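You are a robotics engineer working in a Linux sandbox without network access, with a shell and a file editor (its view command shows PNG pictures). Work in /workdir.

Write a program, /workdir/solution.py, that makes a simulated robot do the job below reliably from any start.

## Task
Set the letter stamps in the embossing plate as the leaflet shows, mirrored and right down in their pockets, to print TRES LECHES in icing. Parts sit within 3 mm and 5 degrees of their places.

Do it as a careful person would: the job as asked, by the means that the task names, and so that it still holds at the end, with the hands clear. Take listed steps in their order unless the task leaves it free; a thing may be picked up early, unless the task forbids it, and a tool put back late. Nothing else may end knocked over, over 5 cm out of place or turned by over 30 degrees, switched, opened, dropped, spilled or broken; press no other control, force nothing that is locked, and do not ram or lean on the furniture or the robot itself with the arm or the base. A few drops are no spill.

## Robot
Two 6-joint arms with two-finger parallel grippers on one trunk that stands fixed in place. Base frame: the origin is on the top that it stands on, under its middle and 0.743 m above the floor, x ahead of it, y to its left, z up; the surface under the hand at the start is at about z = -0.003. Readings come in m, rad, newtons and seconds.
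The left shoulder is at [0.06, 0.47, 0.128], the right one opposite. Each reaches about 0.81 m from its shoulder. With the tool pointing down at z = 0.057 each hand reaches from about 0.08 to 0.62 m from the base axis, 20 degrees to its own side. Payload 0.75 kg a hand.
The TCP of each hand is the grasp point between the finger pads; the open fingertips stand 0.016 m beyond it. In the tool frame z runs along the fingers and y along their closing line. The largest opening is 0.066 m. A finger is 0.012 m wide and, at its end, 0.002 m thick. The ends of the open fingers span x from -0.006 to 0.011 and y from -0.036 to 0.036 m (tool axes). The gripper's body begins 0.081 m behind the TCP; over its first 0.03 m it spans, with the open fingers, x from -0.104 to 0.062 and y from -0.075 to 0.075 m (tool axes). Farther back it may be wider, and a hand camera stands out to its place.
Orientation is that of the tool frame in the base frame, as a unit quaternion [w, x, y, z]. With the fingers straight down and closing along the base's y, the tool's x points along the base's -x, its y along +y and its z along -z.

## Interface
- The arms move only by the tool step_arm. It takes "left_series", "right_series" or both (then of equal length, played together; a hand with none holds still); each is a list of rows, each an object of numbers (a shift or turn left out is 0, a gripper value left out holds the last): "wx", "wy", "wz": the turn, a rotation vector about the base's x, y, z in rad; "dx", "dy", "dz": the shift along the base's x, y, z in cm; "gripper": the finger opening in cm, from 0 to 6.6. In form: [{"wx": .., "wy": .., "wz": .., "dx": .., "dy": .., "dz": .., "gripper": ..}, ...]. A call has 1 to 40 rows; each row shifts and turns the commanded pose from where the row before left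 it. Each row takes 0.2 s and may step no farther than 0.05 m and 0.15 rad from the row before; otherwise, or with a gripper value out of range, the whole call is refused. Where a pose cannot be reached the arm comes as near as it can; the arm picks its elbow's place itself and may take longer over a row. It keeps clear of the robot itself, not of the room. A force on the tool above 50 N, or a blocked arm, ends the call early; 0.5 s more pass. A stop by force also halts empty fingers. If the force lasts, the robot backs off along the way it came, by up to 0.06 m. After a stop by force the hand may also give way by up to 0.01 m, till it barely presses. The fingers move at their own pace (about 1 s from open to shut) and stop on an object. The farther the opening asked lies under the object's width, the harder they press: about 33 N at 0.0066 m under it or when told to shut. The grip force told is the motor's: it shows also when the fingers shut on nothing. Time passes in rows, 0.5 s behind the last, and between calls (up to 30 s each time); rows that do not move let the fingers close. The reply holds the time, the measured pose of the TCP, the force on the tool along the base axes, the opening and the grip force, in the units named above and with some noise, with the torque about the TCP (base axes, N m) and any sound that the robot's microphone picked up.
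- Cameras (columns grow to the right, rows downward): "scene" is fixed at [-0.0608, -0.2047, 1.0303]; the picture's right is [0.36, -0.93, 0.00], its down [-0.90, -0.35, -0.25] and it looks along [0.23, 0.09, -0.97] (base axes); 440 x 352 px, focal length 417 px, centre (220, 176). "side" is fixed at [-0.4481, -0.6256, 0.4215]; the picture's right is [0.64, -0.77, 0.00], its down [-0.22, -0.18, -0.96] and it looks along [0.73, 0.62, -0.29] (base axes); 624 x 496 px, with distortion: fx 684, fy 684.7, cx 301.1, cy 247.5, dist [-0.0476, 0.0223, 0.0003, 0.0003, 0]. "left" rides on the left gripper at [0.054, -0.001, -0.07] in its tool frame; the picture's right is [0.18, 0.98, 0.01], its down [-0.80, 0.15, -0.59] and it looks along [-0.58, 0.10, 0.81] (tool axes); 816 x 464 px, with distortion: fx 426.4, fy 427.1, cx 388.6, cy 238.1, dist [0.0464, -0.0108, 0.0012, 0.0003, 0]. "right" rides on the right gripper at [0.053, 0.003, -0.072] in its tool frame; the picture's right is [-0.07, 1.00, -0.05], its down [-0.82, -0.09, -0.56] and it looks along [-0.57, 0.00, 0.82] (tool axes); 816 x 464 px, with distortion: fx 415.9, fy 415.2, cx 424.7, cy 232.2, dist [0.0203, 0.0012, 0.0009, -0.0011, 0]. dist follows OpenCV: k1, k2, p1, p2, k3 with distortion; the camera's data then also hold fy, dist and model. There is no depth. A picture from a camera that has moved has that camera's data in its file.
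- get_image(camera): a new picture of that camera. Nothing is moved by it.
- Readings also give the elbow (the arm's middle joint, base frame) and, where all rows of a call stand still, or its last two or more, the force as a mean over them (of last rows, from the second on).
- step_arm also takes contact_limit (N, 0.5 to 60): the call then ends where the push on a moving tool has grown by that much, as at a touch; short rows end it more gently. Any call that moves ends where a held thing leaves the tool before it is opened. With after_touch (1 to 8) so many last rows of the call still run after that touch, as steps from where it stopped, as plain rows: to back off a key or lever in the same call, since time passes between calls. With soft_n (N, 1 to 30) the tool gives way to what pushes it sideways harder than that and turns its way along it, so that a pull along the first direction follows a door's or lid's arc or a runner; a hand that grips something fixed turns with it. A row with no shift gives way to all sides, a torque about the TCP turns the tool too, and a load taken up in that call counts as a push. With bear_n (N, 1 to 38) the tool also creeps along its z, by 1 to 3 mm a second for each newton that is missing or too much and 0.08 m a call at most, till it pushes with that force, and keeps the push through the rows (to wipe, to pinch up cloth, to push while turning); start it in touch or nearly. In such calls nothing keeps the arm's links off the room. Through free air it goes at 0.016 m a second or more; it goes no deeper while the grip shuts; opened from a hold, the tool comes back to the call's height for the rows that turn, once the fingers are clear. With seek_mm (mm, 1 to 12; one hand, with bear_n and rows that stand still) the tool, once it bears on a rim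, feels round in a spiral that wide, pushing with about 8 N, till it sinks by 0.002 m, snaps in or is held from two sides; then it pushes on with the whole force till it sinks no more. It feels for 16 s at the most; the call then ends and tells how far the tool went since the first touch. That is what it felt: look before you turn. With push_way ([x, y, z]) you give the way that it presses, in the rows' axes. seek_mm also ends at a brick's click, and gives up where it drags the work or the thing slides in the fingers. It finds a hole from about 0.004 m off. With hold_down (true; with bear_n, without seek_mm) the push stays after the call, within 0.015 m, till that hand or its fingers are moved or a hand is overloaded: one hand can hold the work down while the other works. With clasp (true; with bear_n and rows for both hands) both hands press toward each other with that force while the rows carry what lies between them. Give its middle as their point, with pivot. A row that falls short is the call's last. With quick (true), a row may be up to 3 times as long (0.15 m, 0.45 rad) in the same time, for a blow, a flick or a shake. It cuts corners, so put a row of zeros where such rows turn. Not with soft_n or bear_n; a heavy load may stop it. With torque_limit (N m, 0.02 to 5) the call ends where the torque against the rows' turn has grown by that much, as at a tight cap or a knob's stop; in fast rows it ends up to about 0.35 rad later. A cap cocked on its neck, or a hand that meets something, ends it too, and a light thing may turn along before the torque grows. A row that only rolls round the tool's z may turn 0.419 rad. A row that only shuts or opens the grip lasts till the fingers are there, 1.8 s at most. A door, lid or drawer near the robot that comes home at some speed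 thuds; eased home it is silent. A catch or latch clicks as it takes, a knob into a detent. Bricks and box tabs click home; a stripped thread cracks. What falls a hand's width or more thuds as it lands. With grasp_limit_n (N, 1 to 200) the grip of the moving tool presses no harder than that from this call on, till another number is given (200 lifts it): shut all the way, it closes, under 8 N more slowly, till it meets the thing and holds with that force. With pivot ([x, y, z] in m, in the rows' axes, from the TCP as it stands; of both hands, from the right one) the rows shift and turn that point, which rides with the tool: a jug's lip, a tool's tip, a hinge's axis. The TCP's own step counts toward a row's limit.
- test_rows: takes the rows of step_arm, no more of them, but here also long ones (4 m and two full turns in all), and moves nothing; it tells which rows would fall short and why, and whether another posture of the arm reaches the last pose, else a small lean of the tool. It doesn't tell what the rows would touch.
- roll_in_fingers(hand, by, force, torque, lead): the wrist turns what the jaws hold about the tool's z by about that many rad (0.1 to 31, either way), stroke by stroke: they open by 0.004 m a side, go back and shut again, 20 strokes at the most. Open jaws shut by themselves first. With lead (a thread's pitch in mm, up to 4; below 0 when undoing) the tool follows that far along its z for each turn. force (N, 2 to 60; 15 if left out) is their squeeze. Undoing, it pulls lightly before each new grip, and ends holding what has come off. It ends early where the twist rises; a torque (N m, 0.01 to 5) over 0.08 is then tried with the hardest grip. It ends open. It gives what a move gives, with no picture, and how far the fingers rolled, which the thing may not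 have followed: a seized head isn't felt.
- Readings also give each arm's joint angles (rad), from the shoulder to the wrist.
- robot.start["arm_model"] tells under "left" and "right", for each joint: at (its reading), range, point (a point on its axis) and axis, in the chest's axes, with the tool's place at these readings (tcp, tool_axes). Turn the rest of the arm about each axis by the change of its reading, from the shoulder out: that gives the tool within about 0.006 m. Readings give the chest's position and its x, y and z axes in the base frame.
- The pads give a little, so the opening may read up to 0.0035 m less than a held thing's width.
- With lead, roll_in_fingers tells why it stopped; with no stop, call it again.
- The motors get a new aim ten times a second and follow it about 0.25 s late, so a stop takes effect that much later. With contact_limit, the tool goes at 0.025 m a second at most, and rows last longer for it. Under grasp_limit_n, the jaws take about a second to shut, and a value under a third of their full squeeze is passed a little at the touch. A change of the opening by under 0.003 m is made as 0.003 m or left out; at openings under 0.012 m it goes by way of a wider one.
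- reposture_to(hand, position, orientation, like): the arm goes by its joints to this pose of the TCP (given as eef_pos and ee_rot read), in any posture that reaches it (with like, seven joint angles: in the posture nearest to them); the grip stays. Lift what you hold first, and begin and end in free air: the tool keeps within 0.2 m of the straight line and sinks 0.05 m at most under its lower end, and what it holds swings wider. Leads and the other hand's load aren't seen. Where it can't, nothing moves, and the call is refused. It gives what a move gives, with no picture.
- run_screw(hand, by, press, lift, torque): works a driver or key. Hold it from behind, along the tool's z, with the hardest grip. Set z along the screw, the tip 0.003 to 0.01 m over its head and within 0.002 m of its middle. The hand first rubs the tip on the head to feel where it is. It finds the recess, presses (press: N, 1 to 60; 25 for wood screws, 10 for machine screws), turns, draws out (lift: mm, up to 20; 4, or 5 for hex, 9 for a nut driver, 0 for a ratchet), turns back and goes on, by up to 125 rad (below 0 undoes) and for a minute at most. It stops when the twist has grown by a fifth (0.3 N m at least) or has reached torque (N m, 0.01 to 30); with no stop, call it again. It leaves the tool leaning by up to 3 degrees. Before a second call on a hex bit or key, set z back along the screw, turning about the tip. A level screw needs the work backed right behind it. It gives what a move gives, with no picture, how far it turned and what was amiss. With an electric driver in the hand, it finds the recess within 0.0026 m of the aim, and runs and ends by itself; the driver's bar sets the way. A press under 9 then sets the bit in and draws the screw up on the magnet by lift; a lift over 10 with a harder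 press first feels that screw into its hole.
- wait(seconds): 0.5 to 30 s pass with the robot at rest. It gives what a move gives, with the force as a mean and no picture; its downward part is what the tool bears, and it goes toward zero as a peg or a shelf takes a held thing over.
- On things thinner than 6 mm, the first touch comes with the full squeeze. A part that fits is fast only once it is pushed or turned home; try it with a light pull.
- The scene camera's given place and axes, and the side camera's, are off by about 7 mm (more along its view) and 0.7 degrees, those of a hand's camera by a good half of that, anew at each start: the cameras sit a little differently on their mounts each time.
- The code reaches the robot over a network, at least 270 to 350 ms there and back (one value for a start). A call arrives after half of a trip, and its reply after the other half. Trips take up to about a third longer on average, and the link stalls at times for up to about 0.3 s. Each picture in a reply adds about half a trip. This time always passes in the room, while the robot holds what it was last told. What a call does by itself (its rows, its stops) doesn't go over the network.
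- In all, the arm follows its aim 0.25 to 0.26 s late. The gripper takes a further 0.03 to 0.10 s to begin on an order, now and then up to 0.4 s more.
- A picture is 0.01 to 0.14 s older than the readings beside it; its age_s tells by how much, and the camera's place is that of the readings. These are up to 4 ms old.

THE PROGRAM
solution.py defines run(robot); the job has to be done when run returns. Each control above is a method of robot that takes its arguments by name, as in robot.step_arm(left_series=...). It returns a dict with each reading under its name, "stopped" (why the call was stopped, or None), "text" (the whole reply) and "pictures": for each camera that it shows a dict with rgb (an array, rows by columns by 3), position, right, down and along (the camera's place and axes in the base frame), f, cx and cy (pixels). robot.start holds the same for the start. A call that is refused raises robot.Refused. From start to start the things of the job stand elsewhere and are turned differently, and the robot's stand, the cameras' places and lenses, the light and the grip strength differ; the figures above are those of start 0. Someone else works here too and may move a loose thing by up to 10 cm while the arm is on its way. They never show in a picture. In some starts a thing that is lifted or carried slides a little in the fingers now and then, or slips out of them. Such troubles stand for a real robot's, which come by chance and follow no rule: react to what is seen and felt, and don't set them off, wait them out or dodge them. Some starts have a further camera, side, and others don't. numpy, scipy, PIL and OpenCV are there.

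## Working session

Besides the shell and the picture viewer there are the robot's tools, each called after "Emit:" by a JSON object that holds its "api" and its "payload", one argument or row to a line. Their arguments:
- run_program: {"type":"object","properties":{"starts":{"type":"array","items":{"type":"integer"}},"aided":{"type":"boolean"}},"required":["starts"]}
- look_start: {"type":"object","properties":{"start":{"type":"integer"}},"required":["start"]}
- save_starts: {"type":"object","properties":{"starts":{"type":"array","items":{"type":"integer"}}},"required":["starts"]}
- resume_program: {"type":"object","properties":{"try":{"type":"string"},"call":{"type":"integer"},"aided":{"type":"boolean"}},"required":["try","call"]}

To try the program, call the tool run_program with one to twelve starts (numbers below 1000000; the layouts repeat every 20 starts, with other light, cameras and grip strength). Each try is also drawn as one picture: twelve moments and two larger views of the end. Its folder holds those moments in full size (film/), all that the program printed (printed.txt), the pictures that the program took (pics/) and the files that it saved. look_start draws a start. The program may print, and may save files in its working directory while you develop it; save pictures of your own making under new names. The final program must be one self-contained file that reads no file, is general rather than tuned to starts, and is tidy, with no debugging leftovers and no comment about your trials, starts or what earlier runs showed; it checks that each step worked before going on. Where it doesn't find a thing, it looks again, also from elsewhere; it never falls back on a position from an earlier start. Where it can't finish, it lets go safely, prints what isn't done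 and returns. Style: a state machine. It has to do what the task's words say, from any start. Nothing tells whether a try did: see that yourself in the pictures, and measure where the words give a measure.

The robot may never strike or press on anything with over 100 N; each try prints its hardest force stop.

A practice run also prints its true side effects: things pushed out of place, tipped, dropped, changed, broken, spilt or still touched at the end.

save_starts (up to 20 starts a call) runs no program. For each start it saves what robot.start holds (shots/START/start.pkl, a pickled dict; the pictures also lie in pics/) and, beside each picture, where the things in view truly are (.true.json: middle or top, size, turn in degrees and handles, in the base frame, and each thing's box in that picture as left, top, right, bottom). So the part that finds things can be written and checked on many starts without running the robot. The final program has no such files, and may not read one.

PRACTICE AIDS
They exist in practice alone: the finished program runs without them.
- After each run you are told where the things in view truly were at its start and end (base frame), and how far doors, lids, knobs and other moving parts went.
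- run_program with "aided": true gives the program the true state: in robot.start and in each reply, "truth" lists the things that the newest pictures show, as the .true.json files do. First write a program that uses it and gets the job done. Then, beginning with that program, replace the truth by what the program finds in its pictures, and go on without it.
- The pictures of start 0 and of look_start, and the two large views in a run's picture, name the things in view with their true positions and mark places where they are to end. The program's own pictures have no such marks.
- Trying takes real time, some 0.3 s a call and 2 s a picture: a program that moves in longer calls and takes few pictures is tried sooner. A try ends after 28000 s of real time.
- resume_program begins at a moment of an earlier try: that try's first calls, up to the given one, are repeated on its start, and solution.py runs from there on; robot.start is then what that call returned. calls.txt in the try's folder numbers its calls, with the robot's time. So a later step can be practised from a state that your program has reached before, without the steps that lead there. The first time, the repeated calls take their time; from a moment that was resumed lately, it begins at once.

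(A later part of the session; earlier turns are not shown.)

```bash
cd /workdir && cat src/10_geometry.py src/20_view.py src/25_fingers.py src/30_plate.py src/35_calibration.py
```

```text
"""Sets the letter stamps of TRES LECHES into the embossing plate.

The hand cameras do all the measuring: models of the plate, the stamps and the
fingers are fitted to the edges in their pictures. A state machine takes the
letters in the leaflet's order and checks each step before it goes on.
"""
from collections import Counter, namedtuple
from dataclasses import dataclass
from itertools import product

import cv2
import numpy as np
from scipy.optimize import least_squares
from scipy.spatial.transform import Rotation

MM = 0.001
DEG = np.pi / 180
X, Y, Z = np.eye(3)


# ---------------------------------------------------------------- geometry

def turn(vector):
    return Rotation.from_rotvec(vector).as_matrix()


def turn_vector(rotation):
    return Rotation.from_matrix(rotation[:3, :3]).as_rotvec()


def make_pose(rotation=np.eye(3), position=(0, 0, 0)):
    pose = np.eye(4)
    pose[:3, :3], pose[:3, 3] = rotation, position
    return pose


def inverse(pose):
    return make_pose(pose[:3, :3].T, -pose[:3, :3].T @ pose[:3, 3])


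def carry(pose, points):
    return np.asarray(points) @ pose[:3, :3].T + pose[:3, 3]


def shifted(pose, shift):
    return make_pose(pose[:3, :3], pose[:3, 3] + shift)


def stepped(pose, step):
    """The pose turned about its origin by step[:3] and shifted by step[3:]."""
    return make_pose(turn(step[:3]) @ pose[:3, :3], pose[:3, 3] + step[3:])


def step_between(start, end):
    return np.r_[turn_vector(end[:3, :3] @ start[:3, :3].T), end[:3, 3] - start[:3, 3]]


def length(vectors):
    return np.linalg.norm(vectors, axis=-1)


def unit(vectors):
    return vectors / np.maximum(length(vectors), 1e-12)[..., None]


def angle_between(a, b):
    return np.arccos(np.clip(unit(a) @ unit(b), -1, 1))


def heading(vector):
    return np.arctan2(vector[1], vector[0])


def apart(a, b):
    """The distance between two points as seen from above."""
    return length((a - b)[..., :2])


def upmost(pose):
    """Of a pose's axes and their opposites, the one that points most nearly up."""
    return max(np.vstack([pose[:3, :3].T, -pose[:3, :3].T]), key=lambda direction: direction[2])


def levelled(pose, axis):
    """The pose turned about its origin so that this axis points straight up."""
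    return stepped(pose, np.r_[unit(np.cross(axis, Z)) * angle_between(axis, Z), 0, 0, 0])


def pointing_down(yaw):
    """The tool's orientation with the fingers down and its camera facing along yaw."""
    return turn(yaw * Z) @ turn(np.pi * Y)


# -------------------------------------------------------------- kinematics

class Kinematics:
    """A six-joint arm with a spherical wrist, sized from the robot's arm model."""

    def __init__(self, model, chest):
        points = np.array(model["point"])
        upper_arm = points[3] - points[1]
        self.shoulder = points[1] + chest
        self.upper = length(upper_arm)
        self.fore = length(points[5] - points[3])
        self.hand = length(model["tcp"] - points[5])
        outward = np.cross(model["axis"][1], Z)
        self.crank = np.arctan2(upper_arm @ outward, upper_arm[2]) - model["at"][1]
        self.limits = np.delete(np.array(model["range"]), 2, axis=0)

    def forward(self, joints):
        waist = turn(joints[0] * Z)
        upper = waist @ turn((joints[1] + self.crank) * Y)
        fore = waist @ turn((joints[1] + joints[2]) * Y)
        tool = fore @ Rotation.from_euler("ZYZ", joints[3:]).as_matrix()
        reach = upper[:, 2] * self.upper + fore[:, 2] * self.fore + tool[:, 2] * self.hand
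        return make_pose(tool, self.shoulder + reach)

    def wrist(self, pose):
        return pose[:3, 3] - pose[:3, 2] * self.hand - self.shoulder

    def joints(self, pose):
        wrist = self.wrist(pose)
        span = min(length(wrist), self.upper + self.fore - 1e-6)
        lean = angle_between(wrist, Z)
        excess = self.upper ** 2 - self.fore ** 2
        upper = lean - np.arccos((span ** 2 + excess) / (2 * span * self.upper))
        fore = lean + np.arccos((span ** 2 - excess) / (2 * span * self.fore))
        hand = (turn(heading(wrist) * Z) @ turn(fore * Y)).T @ pose[:3, :3]
        return np.array([heading(wrist), upper - self.crank, fore - upper + self.crank,
                         np.arctan2(hand[1, 2], hand[0, 2]), np.arccos(np.clip(hand[2, 2], -1, 1)),
                         np.arctan2(hand[2, 1], -hand[2, 0])])

    def path(self, start, end, shares):
        """Poses on the way from one set of joint angles to another, at an evenly changing height."""
        poses = np.array([self.forward(start + share * (end - start)) for share in shares])
        poses[:, 2, 3] = np.interp(shares, (0, 1), (self.forward(start)[2, 3], self.forward(end)[2, 3]))
        return poses

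    def reaches(self, pose, slack=1.0):
        """Whether the pose is in reach with room left for corrections."""
        joints = self.joints(pose)
        margin = slack * np.array([0.1, 0.05, 0.1, 0.1, 0.05, 0.15])
        return bool(length(self.wrist(pose)) < self.upper + self.fore - slack * 0.025
                    and np.all(joints > self.limits[:, 0] + margin)
                    and np.all(joints < self.limits[:, 1] - margin)
                    and joints[4] > 0.25 * slack and abs(joints[3]) < 1.9)


# ------------------------------------------------- pictures and edge fitting

# Points on a model's visible edges. 'across' points to the side that is
# brighter (polarity 1), darker (-1) or just of another colour (0).
Edges = namedtuple("Edges", "points along across polarity weight")
Fit = namedtuple("Fit", "pose edges seen support error")


def edge(start, end, count, across, polarity=0, weight=1.0, inset=0.12):
    start, end = np.asarray(start, float), np.asarray(end, float)
    share = inset + (1 - 2 * inset) * (np.arange(count)[:, None] + 0.5) / count
    ones = np.ones(count)
    return Edges(start + share * (end - start), np.outer(ones, unit(end - start)),
                 np.outer(ones, across), polarity * ones, weight * ones)


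def join(parts):
    return Edges(*map(np.concatenate, zip(*parts)))


def select(edges, chosen):
    return Edges(*(column[chosen] for column in edges))


def sample(image, pixels):
    """The image's values at the pixels; zero outside it."""
    grid = np.clip(pixels, -1e4, 1e4).astype(np.float32)
    values = cv2.remap(image, grid.reshape(len(grid), -1, 2), None, cv2.INTER_LINEAR)
    return values.reshape(grid.shape[:-1] + image.shape[2:])


def camera_pose(picture):
    axes = np.array([picture["right"], picture["down"], picture["along"]]).T
    return make_pose(Rotation.from_matrix(axes).as_matrix(), picture["position"])


class View:
    """A picture with its lens, the camera's pose and the part that no finger hides."""

    def __init__(self, picture, pose):
        self.pose = pose
        self.focal = np.array([picture["f"], picture.get("fy", picture["f"])])
        self.centre = np.array([picture["cx"], picture["cy"]])
        self.distortion = np.array(picture.get("dist", np.zeros(5)), float)
        self.image = cv2.GaussianBlur(np.asarray(picture["rgb"], np.float32), (0, 0), 0.8)
        self.slopes = [cv2.Sobel(self.image, -1, *order, scale=1 / 8) for order in ((1, 0), (0, 1))]
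        self.free = np.zeros(self.image.shape[:2], np.uint8)
        self.free[3:-3, 3:-3] = 1

    @property
    def eye(self):
        return self.pose[:3, 3]

    def project(self, points):
        local = carry(inverse(self.pose), points)
        depth = np.maximum(local[..., 2], 1e-4)
        x, y = local[..., 0] / depth, local[..., 1] / depth
        k1, k2, p1, p2, _ = self.distortion
        r2 = x * x + y * y
        near = np.minimum(r2, 2.5)
        radial = 1 + k1 * near + k2 * near * near
        skew = np.stack([2 * p1 * x * y + p2 * (r2 + 2 * x * x), 2 * p2 * x * y + p1 * (r2 + 2 * y * y)], -1)
        return (np.stack([x * radial, y * radial], -1) + skew * (r2 < 2.5)[..., None]) * self.focal + self.centre

    def ray(self, pixel):
        flat = ((np.asarray(pixel, float) - self.centre) / self.focal).reshape(1, 1, 2)
        x, y = cv2.undistortPoints(flat, np.eye(3), self.distortion)[0, 0]
        return unit(self.pose[:3, :3] @ [x, y, 1])

    def at_height(self, pixel, height):
        ray = self.ray(pixel)
        return self.eye + ray * (height - self.eye[2]) / min(ray[2], -1e-3)

    def scale_at(self, points):
        """Pixels per metre."""
        return self.focal[0] / np.maximum(carry(inverse(self.pose), points)[..., 2], 0.01)

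    def cover(self, corners, margin=0):
        """The pixels that a convex body covers."""
        mask = np.zeros_like(self.free)
        hull = cv2.convexHull(np.clip(self.project(corners), -2e4, 2e4).round().astype(np.int32))
        cv2.fillConvexPoly(mask, hull, 1)
        if margin:
            cv2.polylines(mask, [hull], True, 1, 2 * margin)
        return mask

    def without(self, bodies, margin=3):
        free = self.free.copy()
        for corners in bodies:
            free[self.cover(corners, margin) > 0] = 0
        return free

    def sees(self, points):
        return sample(self.free, self.project(points)) > 0

    def contrast(self, pixels, normals, polarity):
        """How strongly the picture has an edge of that direction and polarity there."""
        right, down = (sample(slope, pixels) for slope in self.slopes)
        across = right * normals[..., :1] + down * normals[..., 1:]
        along = down * normals[..., :1] - right * normals[..., 1:]
        strength = np.where(polarity == 0, length(across) / np.sqrt(3), polarity * across.mean(-1))
        return np.maximum(strength, 0) * (length(along) < 0.5 * length(across))

    def trace(self, pose, edges):
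        """The edge points in space and in the picture, with their normals in the picture."""
        points = carry(pose, edges.points)
        pixels = self.project(points)
        along = self.project(carry(pose, edges.points + 1e-4 * edges.along)) - pixels
        across = self.project(carry(pose, edges.points + 1e-4 * edges.across)) - pixels
        normals = unit(along[:, ::-1] * [-1, 1])
        return points, pixels, normals * np.where((normals * across).sum(1) < 0, -1, 1)[:, None]


def find_edges(view, pixels, normals, polarity, span, free):
    """Searches along each normal; gives the offset and the strength of the edge found."""
    offsets = np.arange(-np.ceil(span) - 1, np.ceil(span) + 1.5)
    line = pixels[:, None] + offsets[None, :, None] * normals[:, None]
    contrast = view.contrast(line, normals[:, None], polarity[:, None])
    before, middle, after = contrast[:, :-2], contrast[:, 1:-1], contrast[:, 2:]
    peaks = (middle >= before) & (middle > after) & (sample(free, line[:, 1:-1]) > 0)
    merit = peaks * np.sqrt(middle) * np.exp(-0.7 * (offsets[1:-1] / span) ** 2)
    best = np.arange(len(pixels)), merit.argmax(1)
    bend = np.maximum(2 * middle[best] - before[best] - after[best], 1e-6)
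    fraction = np.clip((after[best] - before[best]) / (2 * bend), -0.5, 0.5)
    return offsets[1:-1][best[1]] + fraction, middle[best] * peaks[best]


def fit_edges(view, pose, outline, spans, spread, prior=None, free=None):
    """Moves the pose till the model's outline lies on the picture's edges.

    outline(eye) gives the edges seen from a point in the model's frame, spans
    are the search ranges in pixels, and spread tells how far the pose may be
    expected to lie from the prior (three turns, three shifts).
    """
    prior = pose if prior is None else prior
    free = view.free if free is None else free
    stiffness = np.diag(1 / np.square(spread))
    for span in spans:
        edges = outline(carry(inverse(pose), view.eye))
        points, pixels, normals = view.trace(pose, edges)
        seen = sample(free, pixels) > 0
        offset, strength = find_edges(view, pixels, normals, edges.polarity, span, free)
        clarity = seen * np.clip((strength - 1.0) / 2.5, 0, 1)
        gain = np.stack([((view.project(points + 1e-4 * axis) - pixels) * normals).sum(1) / 1e-4
                         for axis in np.eye(3)], 1)
        jacobian = np.hstack([np.cross(points - pose[:3, 3], gain), gain])
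        pull = stiffness @ step_between(pose, prior)
        step = np.zeros(6)
        for tolerance in span * np.array([0.8, 0.5, 0.35, 0.3]):
            miss = offset - jacobian @ step
            weight = clarity * edges.weight / (1 + (miss / tolerance) ** 2) ** 2 / (0.3 + 0.2 * span) ** 2
            information = jacobian.T @ (jacobian * weight[:, None]) + stiffness
            step = np.linalg.solve(information, jacobian.T @ (weight * offset) + pull)
        pose = stepped(pose, step)
    support = clarity * np.exp(-0.5 * ((offset - jacobian @ step) / (0.5 * spans[-1])) ** 2)
    return Fit(pose, edges, seen, support, np.sqrt(np.diag(np.linalg.inv(information))))


def share_found(fit, chosen=True):
    """The share of the visible edge points, of all or of those chosen, that the picture bears out."""
    weight = fit.edges.weight * fit.seen * chosen
    return (weight * fit.support).sum() / max(weight.sum(), 1e-6)


def ground_grid(low, high, cell, height):
    x, y = np.meshgrid(np.arange(low[0], high[0], cell), np.arange(low[1], high[1], cell), indexing="ij")
    return np.stack([x, y, np.full_like(x, height)], -1)


# -------------------------------------------------------------- the fingers
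# In the tool's frame.

FULL_OPENING = 66 * MM
FINGERTIPS = np.array([3.5, 0, 16]) * MM


def on_finger(points, side, opening):
    """Points given in mm, y outward from a finger's pad, in the tool's frame."""
    return (np.array(points) * MM + opening / 2 * Y) * [1, side, 1]


def finger_outline(opening):
    parts = []
    for side in (1, -1):
        front, back, back_root, front_root = on_finger(
            [(9.3, 0, 16), (-1.4, 0, 16), (-6.3, 0, -14), (15.8, 11.3, -14)], side, opening)
        parts += [edge(front, back, 10, -side * Y, 1), edge(back, back_root, 14, -X, 1),
                  edge(front, front_root, 14, X + Z, 1)]
    return join(parts)


def finger_bodies(opening):
    blade = [(9.3, 0, 16), (-1.4, 0, 16), (-13.1, 0, -55), (24.7, 0, -55), (24.7, 27, -55), (-13.1, 27, -55)]
    root = [(x, y, z) for x in (-10, 18) for y, z in ((10, -28), (29, -30), (40, -42), (40, -55), (10, -55))]
    return [on_finger(body, side, opening) for body in (blade, root) for side in (1, -1)]


def locate_camera(picture, mount, opening):
    """The camera's true pose on the tool, from where it sees the fingers, and how sure that is."""
    outline = finger_outline(opening)
    fit = fit_edges(View(picture, mount), np.eye(4), lambda eye: outline, (50, 50, 30, 12, 6, 3, 2),
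                    np.r_[[0.4 * DEG] * 3, [4 * MM] * 3])
    return inverse(fit.pose) @ mount, share_found(fit)


# ---------------------------------------------------------------- the plate
# Its frame: the origin amid the top face, x to the reader's right, y away from the reader.

WORDS = ("TRES", "LECHES")
PLATE_HALF = np.array([98, 60]) * MM
PLATE_HEIGHT = 19 * MM
POCKET_HALF = np.array([10.4, 12.4]) * MM
POCKET_DEPTH = 7 * MM
POCKET_PITCH = 27 * MM
ROW_OFFSETS = (28 * MM, -28 * MM)

# In the leaflet's order: each word is set from right to left.
LETTERS = "".join(WORDS)
POCKETS = np.array([[((len(word) - 1) / 2 - place) * POCKET_PITCH, row, 0]
                    for word, row in zip(WORDS, ROW_OFFSETS) for place in range(len(word))])
SIDES = ((X, Y), (-X, Y), (Y, X), (-Y, X))


def rectangle(centre, half, spacing, **looks):
    half = np.r_[half, 0]
    return join([edge(centre + (out - along) * half, centre + (out + along) * half,
                      int(2 * along @ half / spacing), out, **looks) for out, along in SIDES])


PLATE_BORDER = rectangle(np.zeros(3), PLATE_HALF, 4 * MM, weight=0.5, inset=0.03)
POCKET_RIMS = join([rectangle(centre, POCKET_HALF, 3 * MM, polarity=1) for centre in POCKETS])


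def plate_outline(eye):
    return join([PLATE_BORDER, POCKET_RIMS])


def bold_plate_outline(eye):
    """Without the far rims, which a wide search may mistake for the edges of the pockets' floors."""
    near = ((eye - POCKET_RIMS.points) * POCKET_RIMS.across).sum(1) > -0.15 * eye[2]
    return join([PLATE_BORDER, select(POCKET_RIMS, near)])


def plate_pattern(yaw, cell):
    """How bright the plate and a strip around it are from above, and where that is known."""
    reach = np.ceil(0.135 / cell) * cell
    local = ground_grid([-reach] * 2, [reach + cell / 2] * 2, cell, 0) @ turn(yaw * Z)
    outside = (np.abs(local[..., :2]) - PLATE_HALF).max(-1)
    pattern = np.where(outside < 0, 1.0, 0.55)
    for centre in POCKETS:
        pattern[(np.abs(local - centre)[..., :2] < POCKET_HALF).all(-1)] = 0.1
    known = outside < 16 * MM
    return (pattern * known).astype(np.float32), known.astype(np.float32)


def plate_guesses(view, height, free, count=4):
    """Likely poses of the plate, from correlating its pattern with the picture laid flat."""
    cell = 2.5 * MM
    grid = ground_grid((-0.1, -0.45), (0.65, 0.45), cell, height)
    pixels = view.project(grid)
    valid = (sample(free, pixels) > 0).astype(np.float32)
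    tone = sample(view.image, pixels).min(-1) * valid / 255
    best, best_yaw = np.zeros_like(tone), np.zeros_like(tone)
    for yaw in np.arange(-150, -29, 4) * DEG:
        pattern, known = plate_pattern(yaw, cell)
        area, p, pp, t, tt, pt = (cv2.filter2D(image, -1, kernel, borderType=cv2.BORDER_CONSTANT)
                                  for image, kernel in ((valid, known), (valid, pattern), (valid, pattern ** 2),
                                                        (tone, known), (tone ** 2, known), (tone, pattern)))
        area = np.maximum(area, 1)
        variance = np.maximum(pp - p * p / area, 1) * np.maximum(tt - t * t / area, 1)
        merit = (pt - p * t / area) / np.sqrt(variance) * np.minimum(area / (0.3 * known.sum()), 1)
        best_yaw[merit > best] = yaw
        best = np.maximum(best, merit)
    for _ in range(count):
        peak = np.unravel_index(best.argmax(), best.shape)
        yield make_pose(turn(best_yaw[peak] * Z), grid[peak])
        best[length(grid - grid[peak]) < 15 * MM] = 0


def fit_plate(view, guess, free, doubt):
    """The plate near a guess, or None; doubt scales how far off the camera's pose may be."""
    spread = np.array([doubt * DEG, doubt * DEG, 10 * DEG, 10 * MM, 10 * MM, 2 * doubt * MM])
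    wide = np.clip(5 * MM * view.scale_at(guess[:3, 3]), 6, 16)
    rough = fit_edges(view, guess, bold_plate_outline, (wide, wide, wide / 2, 3), spread, free=free)
    fit = fit_edges(view, rough.pose, plate_outline, (3, 2, 2), spread, guess, free)
    rims = fit.edges.polarity == 1
    if fit.support.sum() > 45 and share_found(fit, ~rims) > 0.4 and share_found(fit) > 0.68:
        return fit
    return None


def find_plate(view, height, guess=None, hidden_by=(), doubt=1.0):
    """The plate's fit, looked for at the guess first and then all over the picture, or None."""
    free = view.without(hidden_by)
    fit = None if guess is None else fit_plate(view, guess, free, doubt)
    if fit is not None and share_found(fit) > 0.85:
        return fit
    fits = [fit] + [fit_plate(view, other, free, doubt) for other in plate_guesses(view, height, free)]
    return max(filter(None, fits), key=lambda found: (2 * found.support - found.seen).sum(), default=None)


# -------------------------------------------------------------- calibration

JOINT_SPREAD = np.array([1.2, 0.8, 1.0, 2.5, 1.8, 2.5]) * DEG
MOUNT_SPREAD = np.r_[[0.4 * DEG] * 3, [0.5 * MM] * 3]
SIGHTING_SPREAD = np.r_[[0.15 * DEG] * 3, [0.3 * MM] * 3]

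Sighting = namedtuple("Sighting", "calibration joints plate error")


class Calibration:
    """An arm's joint offsets and its camera's mount: they turn readings into true poses."""

    def __init__(self, kinematics, mount):
        self.kinematics, self.mount = kinematics, mount
        self.offsets = np.zeros(6)

    def true(self, read):
        return self.kinematics.forward(self.kinematics.joints(read) + self.offsets)

    def read(self, true):
        return self.kinematics.forward(self.kinematics.joints(true) - self.offsets)


def calibrate(calibrations, sightings, plate):
    """Adjusts the calibrations till all sightings agree on one level plate; gives that, or None."""
    def unpack(values):
        level = make_pose(turn((heading(plate[:3, 0]) + values[0] * DEG) * Z), plate[:3, 3] + values[1:4] * MM)
        return level, {calibration: (part[:6] * JOINT_SPREAD, stepped(calibration.mount, part[6:] * MOUNT_SPREAD))
                       for calibration, part in zip(calibrations, values[4:].reshape(-1, 12))}

    def misfits(values):
        level, settings = unpack(values)
        rows = []
        for calibration, joints, seen, error in sightings:
            offsets, mount = settings[calibration]
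            miss = step_between(level, calibration.kinematics.forward(joints + offsets) @ mount @ seen)
            rows.append(miss / np.hypot(2 * error, SIGHTING_SPREAD))
        return np.array(rows)

    def residuals(values):
        return np.r_[misfits(values).ravel(), values[4:]]

    values = least_squares(residuals, np.zeros(4 + 12 * len(calibrations)), method="lm", max_nfev=200).x
    values = least_squares(residuals, values, loss="cauchy", f_scale=3, max_nfev=12).x
    agreed = np.abs(misfits(values)).max(1) < 6
    if any(np.mean([ok for ok, sighting in zip(agreed, sightings) if sighting.calibration is calibration]) < 0.75
           for calibration in calibrations):
        return None
    level, settings = unpack(values)
    for calibration, setting in settings.items():
        calibration.offsets, calibration.mount = setting
    return level
```

```bash
cd /workdir && cat src/40_stamps.py src/45_survey.py src/50_arm.py
```

```text
# --------------------------------------------------------------- the stamps
# A stamp's frame: the origin amid its body, the mirrored letter on +z with its head toward +y.

STAMP_HALF = np.array([10, 12, 9]) * MM
STAMP_CORNERS = np.array(list(product((-1, 1), repeat=3))) * STAMP_HALF
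STAMP_HULL = np.vstack([STAMP_CORNERS, STAMP_CORNERS[1::2] * [0.7, 0.8, 1.22]])
ROUNDING = 1.3 * MM
STROKE_RADIUS = 1.22 * MM
STROKE_HEIGHT = 9.8 * MM
DARK_LETTERS = "E"
SYMMETRIC_LETTERS = "SH"


def arc(x, y, rx, ry, start, end):
    return [(x + rx * np.cos(a), y + ry * np.sin(a)) for a in np.linspace(start, end, 16) * DEG]


STROKES = {
    "T": [[(-6.5, 8.25), (6.5, 8.25)], [(0, 8.25), (0, -8.25)]],
    "R": [[(5.7, 8.25), (5.7, -8.25)], [(5.7, 8.25)] + arc(0, 4.12, 5.65, 4.12, 90, 270) + [(5.7, 0)],
          [(0, 0), (-5.75, -8.25)]],
    "E": [[(5.7, 8.25), (5.7, -8.25)], [(5.7, 8.2), (-5.7, 8.2)], [(5.7, 0), (-3.4, 0)], [(5.7, -8.2), (-5.7, -8.2)]],
    "S": [arc(0, 4.1, 5.6, 4.1, 155, -55) + arc(0, -4.1, 5.6, 4.1, 125, 335)],
    "L": [[(5, 8.25), (5, -8.25)], [(5, -8.25), (-5.7, -8.25)]],
    "C": [arc(-0.4, 0, 6.35, 8.2, 135, -135)],
    "H": [[(5.7, 8.25), (5.7, -8.25)], [(-5.7, 8.25), (-5.7, -8.25)], [(5.7, 0), (-5.7, 0)]],
    "A": [[(0, 8.25), (6.3, -8.25)], [(0, 8.25), (-6.3, -8.25)], [(4.2, -2.8), (-4.2, -2.8)]],
    "P": [[(5.7, 8.25), (5.7, -8.25)], [(5.7, 8.25)] + arc(0, 3.7, 5.7, 4.55, 90, 270) + [(5.7, -0.85)]],
}


def stroke_edges(letter):
    """Both sides of a letter's round strokes, as points on their axes."""
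    lines = []
    for stroke in STROKES[letter]:
        corners = np.c_[np.array(stroke) * MM, np.full(len(stroke), STROKE_HEIGHT)]
        run = np.r_[0, np.cumsum(length(np.diff(corners, axis=0)))]
        fine = np.linspace(0, run[-1], int(run[-1] / (0.25 * MM)))
        lines.append(np.stack([np.interp(fine, run, column) for column in corners.T], 1))
    everywhere, parts = np.vstack(lines), []
    for line, side in product(lines, (1, -1)):
        points, along = line[4:-3:7], unit(np.gradient(line, axis=0))[4:-3:7]
        across, ones = side * np.cross(along, Z), np.ones(len(points))
        bare = length((points + 1.9 * MM * across)[:, None] - everywhere).min(1) > 1.75 * MM
        parts.append(select(Edges(points, along, across, ones if letter in DARK_LETTERS else -ones, 0.6 * ones), bare))
    return join(parts)


def body_edges():
    """The body's twelve rounded edges, as points on their axes; 'across' is the sum of their faces' normals."""
    core = STAMP_HALF - ROUNDING
    outs = [np.array(out, float) for out in product((-1, 0, 1), repeat=3) if out.count(0) == 1]
    return join([edge((out - (out == 0)) * core, (out + (out == 0)) * core, 11, out, inset=0.02) for out in outs])


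LETTER_EDGES = {letter: stroke_edges(letter) for letter in STROKES}
BODY_EDGES = body_edges()


def limb(edges, eye):
    """From the axis of a round edge toward where it is seen in profile."""
    sideways = unit(np.cross(edges.along, eye - edges.points))
    return sideways * np.sign((sideways * edges.across).sum(1))[:, None]


def stamp_outline(letter, sunk):
    """The outline of a stamp; of one that may be sunk in a pocket, only that of its upper half."""
    def outline(eye):
        faces = (BODY_EDGES.across * eye > STAMP_HALF).sum(1)
        inner = (faces == 2)[:, None]
        out = np.where(inner, unit(BODY_EDGES.across), limb(BODY_EDGES, eye))
        body = select(BODY_EDGES._replace(points=BODY_EDGES.points + ROUNDING * out, across=out,
                                          weight=np.where(faces == 2, 0.15, 1.0)),
                      (faces > 0) & ~(sunk & (BODY_EDGES.points[:, 2] < 0)))
        if unit(eye - STAMP_HALF * Z)[2] < 0.3:
            return body
        strokes = LETTER_EDGES[letter]
        out = limb(strokes, eye)
        return join([body, strokes._replace(points=strokes.points + STROKE_RADIUS * out, across=out)])
    return outline


def spun(tilts, step):
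    """Each of the tilted orientations at every heading."""
    return [turn(yaw * Z) @ tilt for tilt in tilts for yaw in np.arange(0, 360, step) * DEG]


LOOSELY = np.r_[[8 * DEG] * 3, [5 * MM] * 3]
QUARTER_TURNS = Rotation.create_group("O").as_matrix()
UPRIGHT = spun([np.eye(3)], 6)
TUMBLED = spun([turn(tilt * np.array([np.cos(way), np.sin(way), 0]))
                for tilt in np.arange(15, 181, 15) * DEG
                for way in np.linspace(0, 2 * np.pi, max(4 * round(6 * np.sin(tilt)), 1), endpoint=False)], 12)


def likely_stamp_poses(view, outline, centre, rotations, radius, count):
    """The poses near a point at which the stamp's edges best match the directions of the picture's edges."""
    scale, directions = view.scale_at(centre), 12
    half = int((radius + 22 * MM) * scale)
    corner = np.round(view.project(centre)) - half
    window = np.stack(np.meshgrid(*[np.arange(2 * half + 1)] * 2), -1) + corner
    free = sample(view.free, window)
    spread = np.ones((2 * max(int(0.7 * MM * scale), 1) + 1,) * 2)
    maps = np.zeros((3 * directions,) + free.shape, np.float32)
    for index in range(len(maps)):
        angle = index * np.pi / directions
        contrast = view.contrast(window, np.array([np.cos(angle), np.sin(angle)], np.float32),
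                                 int(index < 2 * directions))
        clarity = cv2.dilate(np.clip((contrast - 1.5) / 5, 0, 1), spread)
        maps[index] = (cv2.GaussianBlur(clarity, (0, 0), 0.5 * MM * scale) - 0.4) * free
    steps = np.round(np.arange(-radius, radius + MM / 2, MM) * scale).astype(int)
    shifts = np.array(list(product(steps, steps)))
    found = []
    for rotation in rotations:
        pose = make_pose(rotation, centre)
        edges = select(outline(carry(inverse(pose), view.eye)), slice(None, None, 2))
        _, pixels, normals = view.trace(pose, edges)
        way = np.round(np.arctan2(normals[:, 1], normals[:, 0]) * directions / np.pi).astype(int)
        layer = np.where(edges.polarity == 0, 2 * directions + way % directions,
                         (way + directions * (edges.polarity < 0)) % (2 * directions))
        flat = layer * free.size + np.round(pixels - corner).astype(int) @ [1, len(free)]
        merit = edges.weight @ maps.take(flat[:, None] + shifts @ [1, len(free)], mode="clip")
        found.append((merit.max(), rotation, shifts[merit.argmax()]))
    found.sort(key=lambda entry: -entry[0])
    distance = length(centre - view.eye)
    return [make_pose(rotation, view.eye + distance * view.ray(view.project(centre) + shift))
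            for _, rotation, shift in found[:count]]


def evidence(fit):
    return (fit.edges.weight * fit.seen * (fit.support - 0.5)).sum()


def shows_letter(fit):
    strokes = fit.edges.polarity != 0
    return (fit.seen & strokes).sum() >= max(12, 0.5 * strokes.sum()) and share_found(fit, strokes) > 0.65


def convincing(fit):
    profile = fit.edges.weight == 1
    return (fit.seen & profile).sum() >= 20 and share_found(fit, profile) > 0.55 and share_found(fit) > 0.68


def fit_stamp(view, outline, guess, spread):
    spans = np.maximum(np.array([2.2, 1.6, 1.1, 0.75]) * MM * view.scale_at(guess[:3, 3]), 2)
    return fit_edges(view, guess, outline, spans, spread)


def best_stamp_fit(view, outline, centre, rotations, count):
    guesses = likely_stamp_poses(view, outline, centre, rotations, 9 * MM, count)
    return max((fit_stamp(view, outline, guess, LOOSELY) for guess in guesses), key=evidence)


def find_stamp(view, letters, centre, sunk=False):
    """The letter and the fit of the stamp that lies near a point, whichever way up, or None."""
    fits = [(letter, best_stamp_fit(view, stamp_outline(letter, sunk), centre, UPRIGHT, 6)) for letter in letters]
    letter, fit = max(fits, key=lambda entry: evidence(entry[1]))
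    if not (shows_letter(fit) and share_found(fit) > 0.85):
        fits += [(letter, best_stamp_fit(view, stamp_outline(letter, False), centre, TUMBLED, 40))
                 for letter in letters]
        letter, fit = max(fits, key=lambda entry: evidence(entry[1]) + 5 * shows_letter(entry[1]))
    if angle_between(upmost(fit.pose), Z) < 12 * DEG:
        fit = fit_stamp(view, stamp_outline(letter, sunk and fit.pose[2, 2] > 0.9),
                        levelled(fit.pose, upmost(fit.pose)), LOOSELY * [0.08, 0.08, 1, 1, 1, 1])
    return (letter, fit) if convincing(fit) else None


def nearest_alike(pose, other):
    """The pose with its axes renamed so that they lie nearest to the other's."""
    return max((pose @ make_pose(rotation) for rotation in QUARTER_TURNS),
               key=lambda renamed: np.trace(renamed[:3, :3].T @ other[:3, :3]))


def letter_down(pose):
    """The pose with its axes renamed so that the letter faces down."""
    return min((pose @ make_pose(rotation) for rotation in QUARTER_TURNS),
               key=lambda renamed: renamed[2, 2] - 0.1 * abs(renamed[:3, 1] @ pose[:3, 1]))


def find_held_stamp(view, letter, guess, closing):
    """The fit of a stamp that may have slid or swung between the pads, or None."""
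    outline = stamp_outline(letter, False)
    rotations = [turn(swing * closing) @ guess[:3, :3] for swing in np.arange(-30, 31, 5) * DEG]
    fit = max(fit_stamp(view, outline, guess, LOOSELY / 3),
              best_stamp_fit(view, outline, guess[:3, 3], rotations, 5), key=evidence)
    fit = fit_stamp(view, outline, fit.pose, LOOSELY / 3)
    return fit if shows_letter(fit) and convincing(fit) else None


# ------------------------------------------------------ surveying the table

HUES = {"T": 5, "P": 21, "L": 32, "E": 53, "R": 128, "A": 182, "S": 215, "C": 274, "H": 337}
HUE_BANDS = ((5, 12), (27, 13), (55, 15), (128, 35), (180, 16), (215, 18), (274, 25), (338, 22))
WORK_AREA = (-0.1, -0.62), (0.66, 0.62)
LEAFLET_SLOPE = 62 * DEG
LEAFLET_SHEET = 0.33

Patch = namedtuple("Patch", "letter centre merit")
Leaflet = namedtuple("Leaflet", "face half_width")


def hue_gap(a, b):
    return np.abs((a - b + 180) % 360 - 180)


def look_alikes(letter):
    return [other for other in HUES if hue_gap(HUES[letter], HUES[other]) < 30]


def plate_white(views, plate):
    """The colour in which a camera shows the bare strip amid the plate."""
    points = carry(plate, np.outer(np.linspace(-90, 90, 19) * MM, X))
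    return np.median(np.vstack([sample(view.image, view.project(points))[view.sees(points)] for view in views]), 0)


def letter_by_colour(hue, dim):
    letters = "TP" if dim and hue < 45 else set(HUES) - {"P"}
    return min(letters, key=lambda letter: hue_gap(hue, HUES[letter]))


def surroundings(image):
    return cv2.medianBlur(np.clip(image * 170, 0, 255).astype(np.uint8), 41) / 170


def colour_patches(view, white, height, free):
    """The stamp-sized patches of colour in a picture, placed at the given height, the clearest first."""
    cell = 1.5 * MM
    grid = ground_grid(*WORK_AREA, cell, height)
    pixels = view.project(grid)
    near = (sample(free, pixels) > 0) & (length(view.eye - grid) < min(0.58, 1.8 * (view.eye[2] - height)))
    hue, saturation, value = cv2.split(cv2.cvtColor(sample(view.image, pixels) / white, cv2.COLOR_RGB2HSV))
    warm = near & (hue_gap(hue, 40) < 45) & (saturation > 0.12) & (value > 0.25)
    wood = np.maximum(np.median(saturation[warm]) if warm.sum() > 2500 else 0.24, surroundings(saturation))
    vivid = near & np.where(warm, saturation > 1.25 * wood + 0.08, (saturation * value > 0.12) & (value > 0.35))
    light = surroundings(value)
    found = []
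    for middle, width in HUE_BANDS:
        mask = vivid & (hue_gap(hue, middle) < width)
        inner, outer = (cv2.GaussianBlur(mask.astype(np.float32), (0, 0), size * MM / cell) for size in (7, 17))
        merit = inner - outer
        for peak in zip(*np.nonzero((merit > 0.25) & (merit == cv2.dilate(merit, np.ones((19, 19)))))):
            inside = mask & (length(grid - grid[peak]) < 12 * MM)
            tint = (middle + np.median((hue[inside] - middle + 180) % 360 - 180)) % 360
            dim = np.percentile(value[inside], 70) < 0.85 * light[peak]
            found.append(Patch(letter_by_colour(tint, dim), grid[peak], merit[peak]))
    patches = []
    for patch in sorted(found, key=lambda entry: -entry.merit):
        if all(length(patch.centre - other.centre) > 16 * MM for other in patches):
            patches.append(patch)
    return patches


def find_leaflet(view, table):
    """The leaflet, or None: a long edge with print above it and bare table before it.

    Its face's frame has the origin amid its foot, x to the right and y up the sheet.
    """
    cell = 4 * MM
    busy = np.clip(length(np.dstack(view.slopes)) / 5 - 1, 0, 1)
    sheet = ground_grid((-0.45, -0.04), (0.45, 0.15), cell, 0)
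    rise = sheet[0, :, 1]
    best, leaflet = 22, None
    for distance, yaw in product(np.arange(0.26, 0.66, 0.003), np.arange(-120, -59, 1.0) * DEG):
        face = make_pose(turn(yaw * Z) @ turn(LEAFLET_SLOPE * X), (distance, 0, table))
        foot, above = (view.project(carry(face, sheet[:, 0] * X + up * Y)) for up in (0, MM))
        normals = unit(np.gradient(foot, axis=0)[:, ::-1] * [-1, 1])
        normals *= np.sign(((above - foot) * normals).sum())
        edged = np.clip(view.contrast(foot, normals, 1) / 4, 0, 1)
        if edged.sum() < 55:
            continue
        detail = sample(busy, view.project(carry(face, sheet)))
        printed = np.clip(detail[:, rise > 0].mean(1) / 0.2, 0, 1)
        total = np.r_[0, np.cumsum(edged * printed - 0.5 * detail[:, rise < -0.012].mean(1) - 0.3)]
        runs = np.triu(total - total[:, None])
        if runs.max() > best:
            first, last = np.unravel_index(runs.argmax(), runs.shape)
            middle = sheet[0, 0, 0] + (first + last - 1) * cell / 2
            best, leaflet = runs.max(), Leaflet(face @ make_pose(position=middle * X), (last - first) * cell / 2)
    return leaflet


def leaflet_body(leaflet, view):
    """The part of the leaflet that lies before a camera, as a list of no or one convex body."""
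    half = leaflet.half_width + 10 * MM
    points = carry(leaflet.face, ground_grid((-half, 0), (half + MM, LEAFLET_SHEET), half / 20, 0).reshape(-1, 3))
    points = points[carry(inverse(view.pose), points)[:, 2] > 20 * MM]
    return [points] if len(points) else []


def bareness(view, white, grid, free):
    """For each point of a grid: 1 if the picture shows the plain grey top, -1 if something else, 0 if unseen."""
    pixels = view.project(grid)
    colour = cv2.GaussianBlur(sample(view.image, pixels) / white, (0, 0), 0.7)
    slope = length(np.dstack(np.gradient(colour, axis=(0, 1)))) / np.maximum(colour.max(-1), 0.1)
    seen = (sample(free, pixels) > 0) & (length(view.eye - grid) < 1.6 * view.eye[2])
    grey = (colour.min(-1) > 0.85 * colour.max(-1)) & (colour.max(-1) > 0.35)
    return seen * np.where(grey & (slope < 0.06), 1, -1)


def roomy_spots(bare, grid):
    """Points of the grid with bare table all round them."""
    room = cv2.distanceTransform(bare.astype(np.uint8), cv2.DIST_L2, 5) * length(grid[1, 0] - grid[0, 0])
    return grid[::4, ::4][room[::4, ::4] > 24 * MM]


# ----------------------------------------------------------------- the arms

ROW_SHIFT, ROW_TURN, ROWS_PER_CALL = 40 * MM, 0.14, 40

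Shot = namedtuple("Shot", "picture joints opening")


class Setback(Exception):
    """A step did not work out."""


def row_between(start, end):
    step = step_between(start, end) * [1, 1, 1, 100, 100, 100]
    return dict(zip(("wx", "wy", "wz", "dx", "dy", "dz"), step.tolist()))


class Arm:
    """One arm with its gripper and camera. The poses that it takes and gives are true ones."""

    def __init__(self, robot, name):
        self.robot, self.name, self.readings = robot, name, robot.start
        self.side = 1 if name == "left" else -1
        self.kinematics = Kinematics(robot.start["arm_model"][name], np.array(robot.start["chest position"]))
        self.rest_pose = make_pose(pointing_down(0), (0.28, 0.42 * self.side, 0.3))
        self.command = self.joints
        self.lead = np.zeros(6)  # how far the command has to run ahead of the soft joints
        self.told_mount = inverse(self.read_pose) @ camera_pose(self.picture())
        self.calibration = Calibration(self.kinematics, self.told_mount)
        self.white = None

    def reading(self, key):
        return self.readings[f"{self.name}_{key}"]

    @property
    def read_pose(self):
        return make_pose(Rotation.from_quat(np.roll(self.reading("ee_rot"), -1)).as_matrix(), self.reading("eef_pos"))

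    @property
    def joints(self):
        return self.kinematics.joints(self.read_pose)

    @property
    def pose(self):
        return self.calibration.true(self.read_pose)

    @property
    def opening(self):
        return self.reading("width")

    def outward(self, point):
        return (point - self.kinematics.shoulder) * [1, 1, 0]

    def within(self, pose, radius):
        """The pose, drawn in toward the shoulder if it lies farther out than the radius."""
        outward = self.outward(pose[:3, 3])
        return shifted(pose, -unit(outward) * max(length(outward) - radius, 0))

    def picture(self):
        return self.robot.get_image(camera=self.name)["pictures"][self.name]

    def shot(self):
        picture = self.picture()
        return Shot(picture, self.kinematics.joints(camera_pose(picture) @ inverse(self.told_mount)), self.opening)

    def view(self, shot):
        tool = self.kinematics.forward(shot.joints + self.calibration.offsets)
        view = View(shot.picture, tool @ self.calibration.mount)
        view.free = view.without(carry(tool, body) for body in finger_bodies(shot.opening))
        return view

    def look(self):
        return self.view(self.shot())

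    def find_mount(self, shots):
        found = [locate_camera(shot.picture, self.told_mount, shot.opening) for shot in shots]
        enough = min(0.75, np.median([share for _, share in found]))
        steps = [step_between(self.told_mount, mount) for mount, share in found if share >= enough]
        self.calibration.mount = stepped(self.told_mount, np.median(steps, 0))

    def rows_to(self, pose, pace):
        """Rows that take the command to a pose by the joints, slowing down at the end."""
        start, self.command = self.command, self.kinematics.joints(pose) - self.calibration.offsets + self.lead
        count = 1
        while True:
            poses = self.kinematics.path(start, self.command, np.r_[:count, count - 0.45, count - 0.15, count] / count)
            steps = np.array([step_between(a, b) for a, b in zip(poses, poses[1:])])
            if length(steps[:, :3]).max() <= ROW_TURN and length(steps[:, 3:]).max() <= pace:
                return [row_between(a, b) for a, b in zip(poses, poses[1:])]
            count += 1

    def play(self, rows):
        for first in range(0, len(rows), ROWS_PER_CALL):
            self.readings = self.robot.step_arm(**{f"{self.name}_series": rows[first:first + ROWS_PER_CALL]})
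            if self.readings["stopped"]:
                self.command = self.joints
                raise Setback(self.readings["stopped"])

    def move(self, poses, pace=ROW_SHIFT):
        self.play([row for pose in poses for row in self.rows_to(pose, pace)] + [{}])

    def ease(self, pose, way, distances):
        """Goes in stages to these distances from a pose; each stage shows how far the joints trail."""
        for distance in distances:
            stage = shifted(pose, distance * way)
            self.move([stage], max(length(stage[:3, 3] - self.pose[:3, 3]) / 3, 3 * MM))
            self.lead = np.clip(self.command - self.joints, -0.08, 0.08)

    def grip(self, opening):
        self.play([{"gripper": round(100 * opening, 2)}, {}])
```

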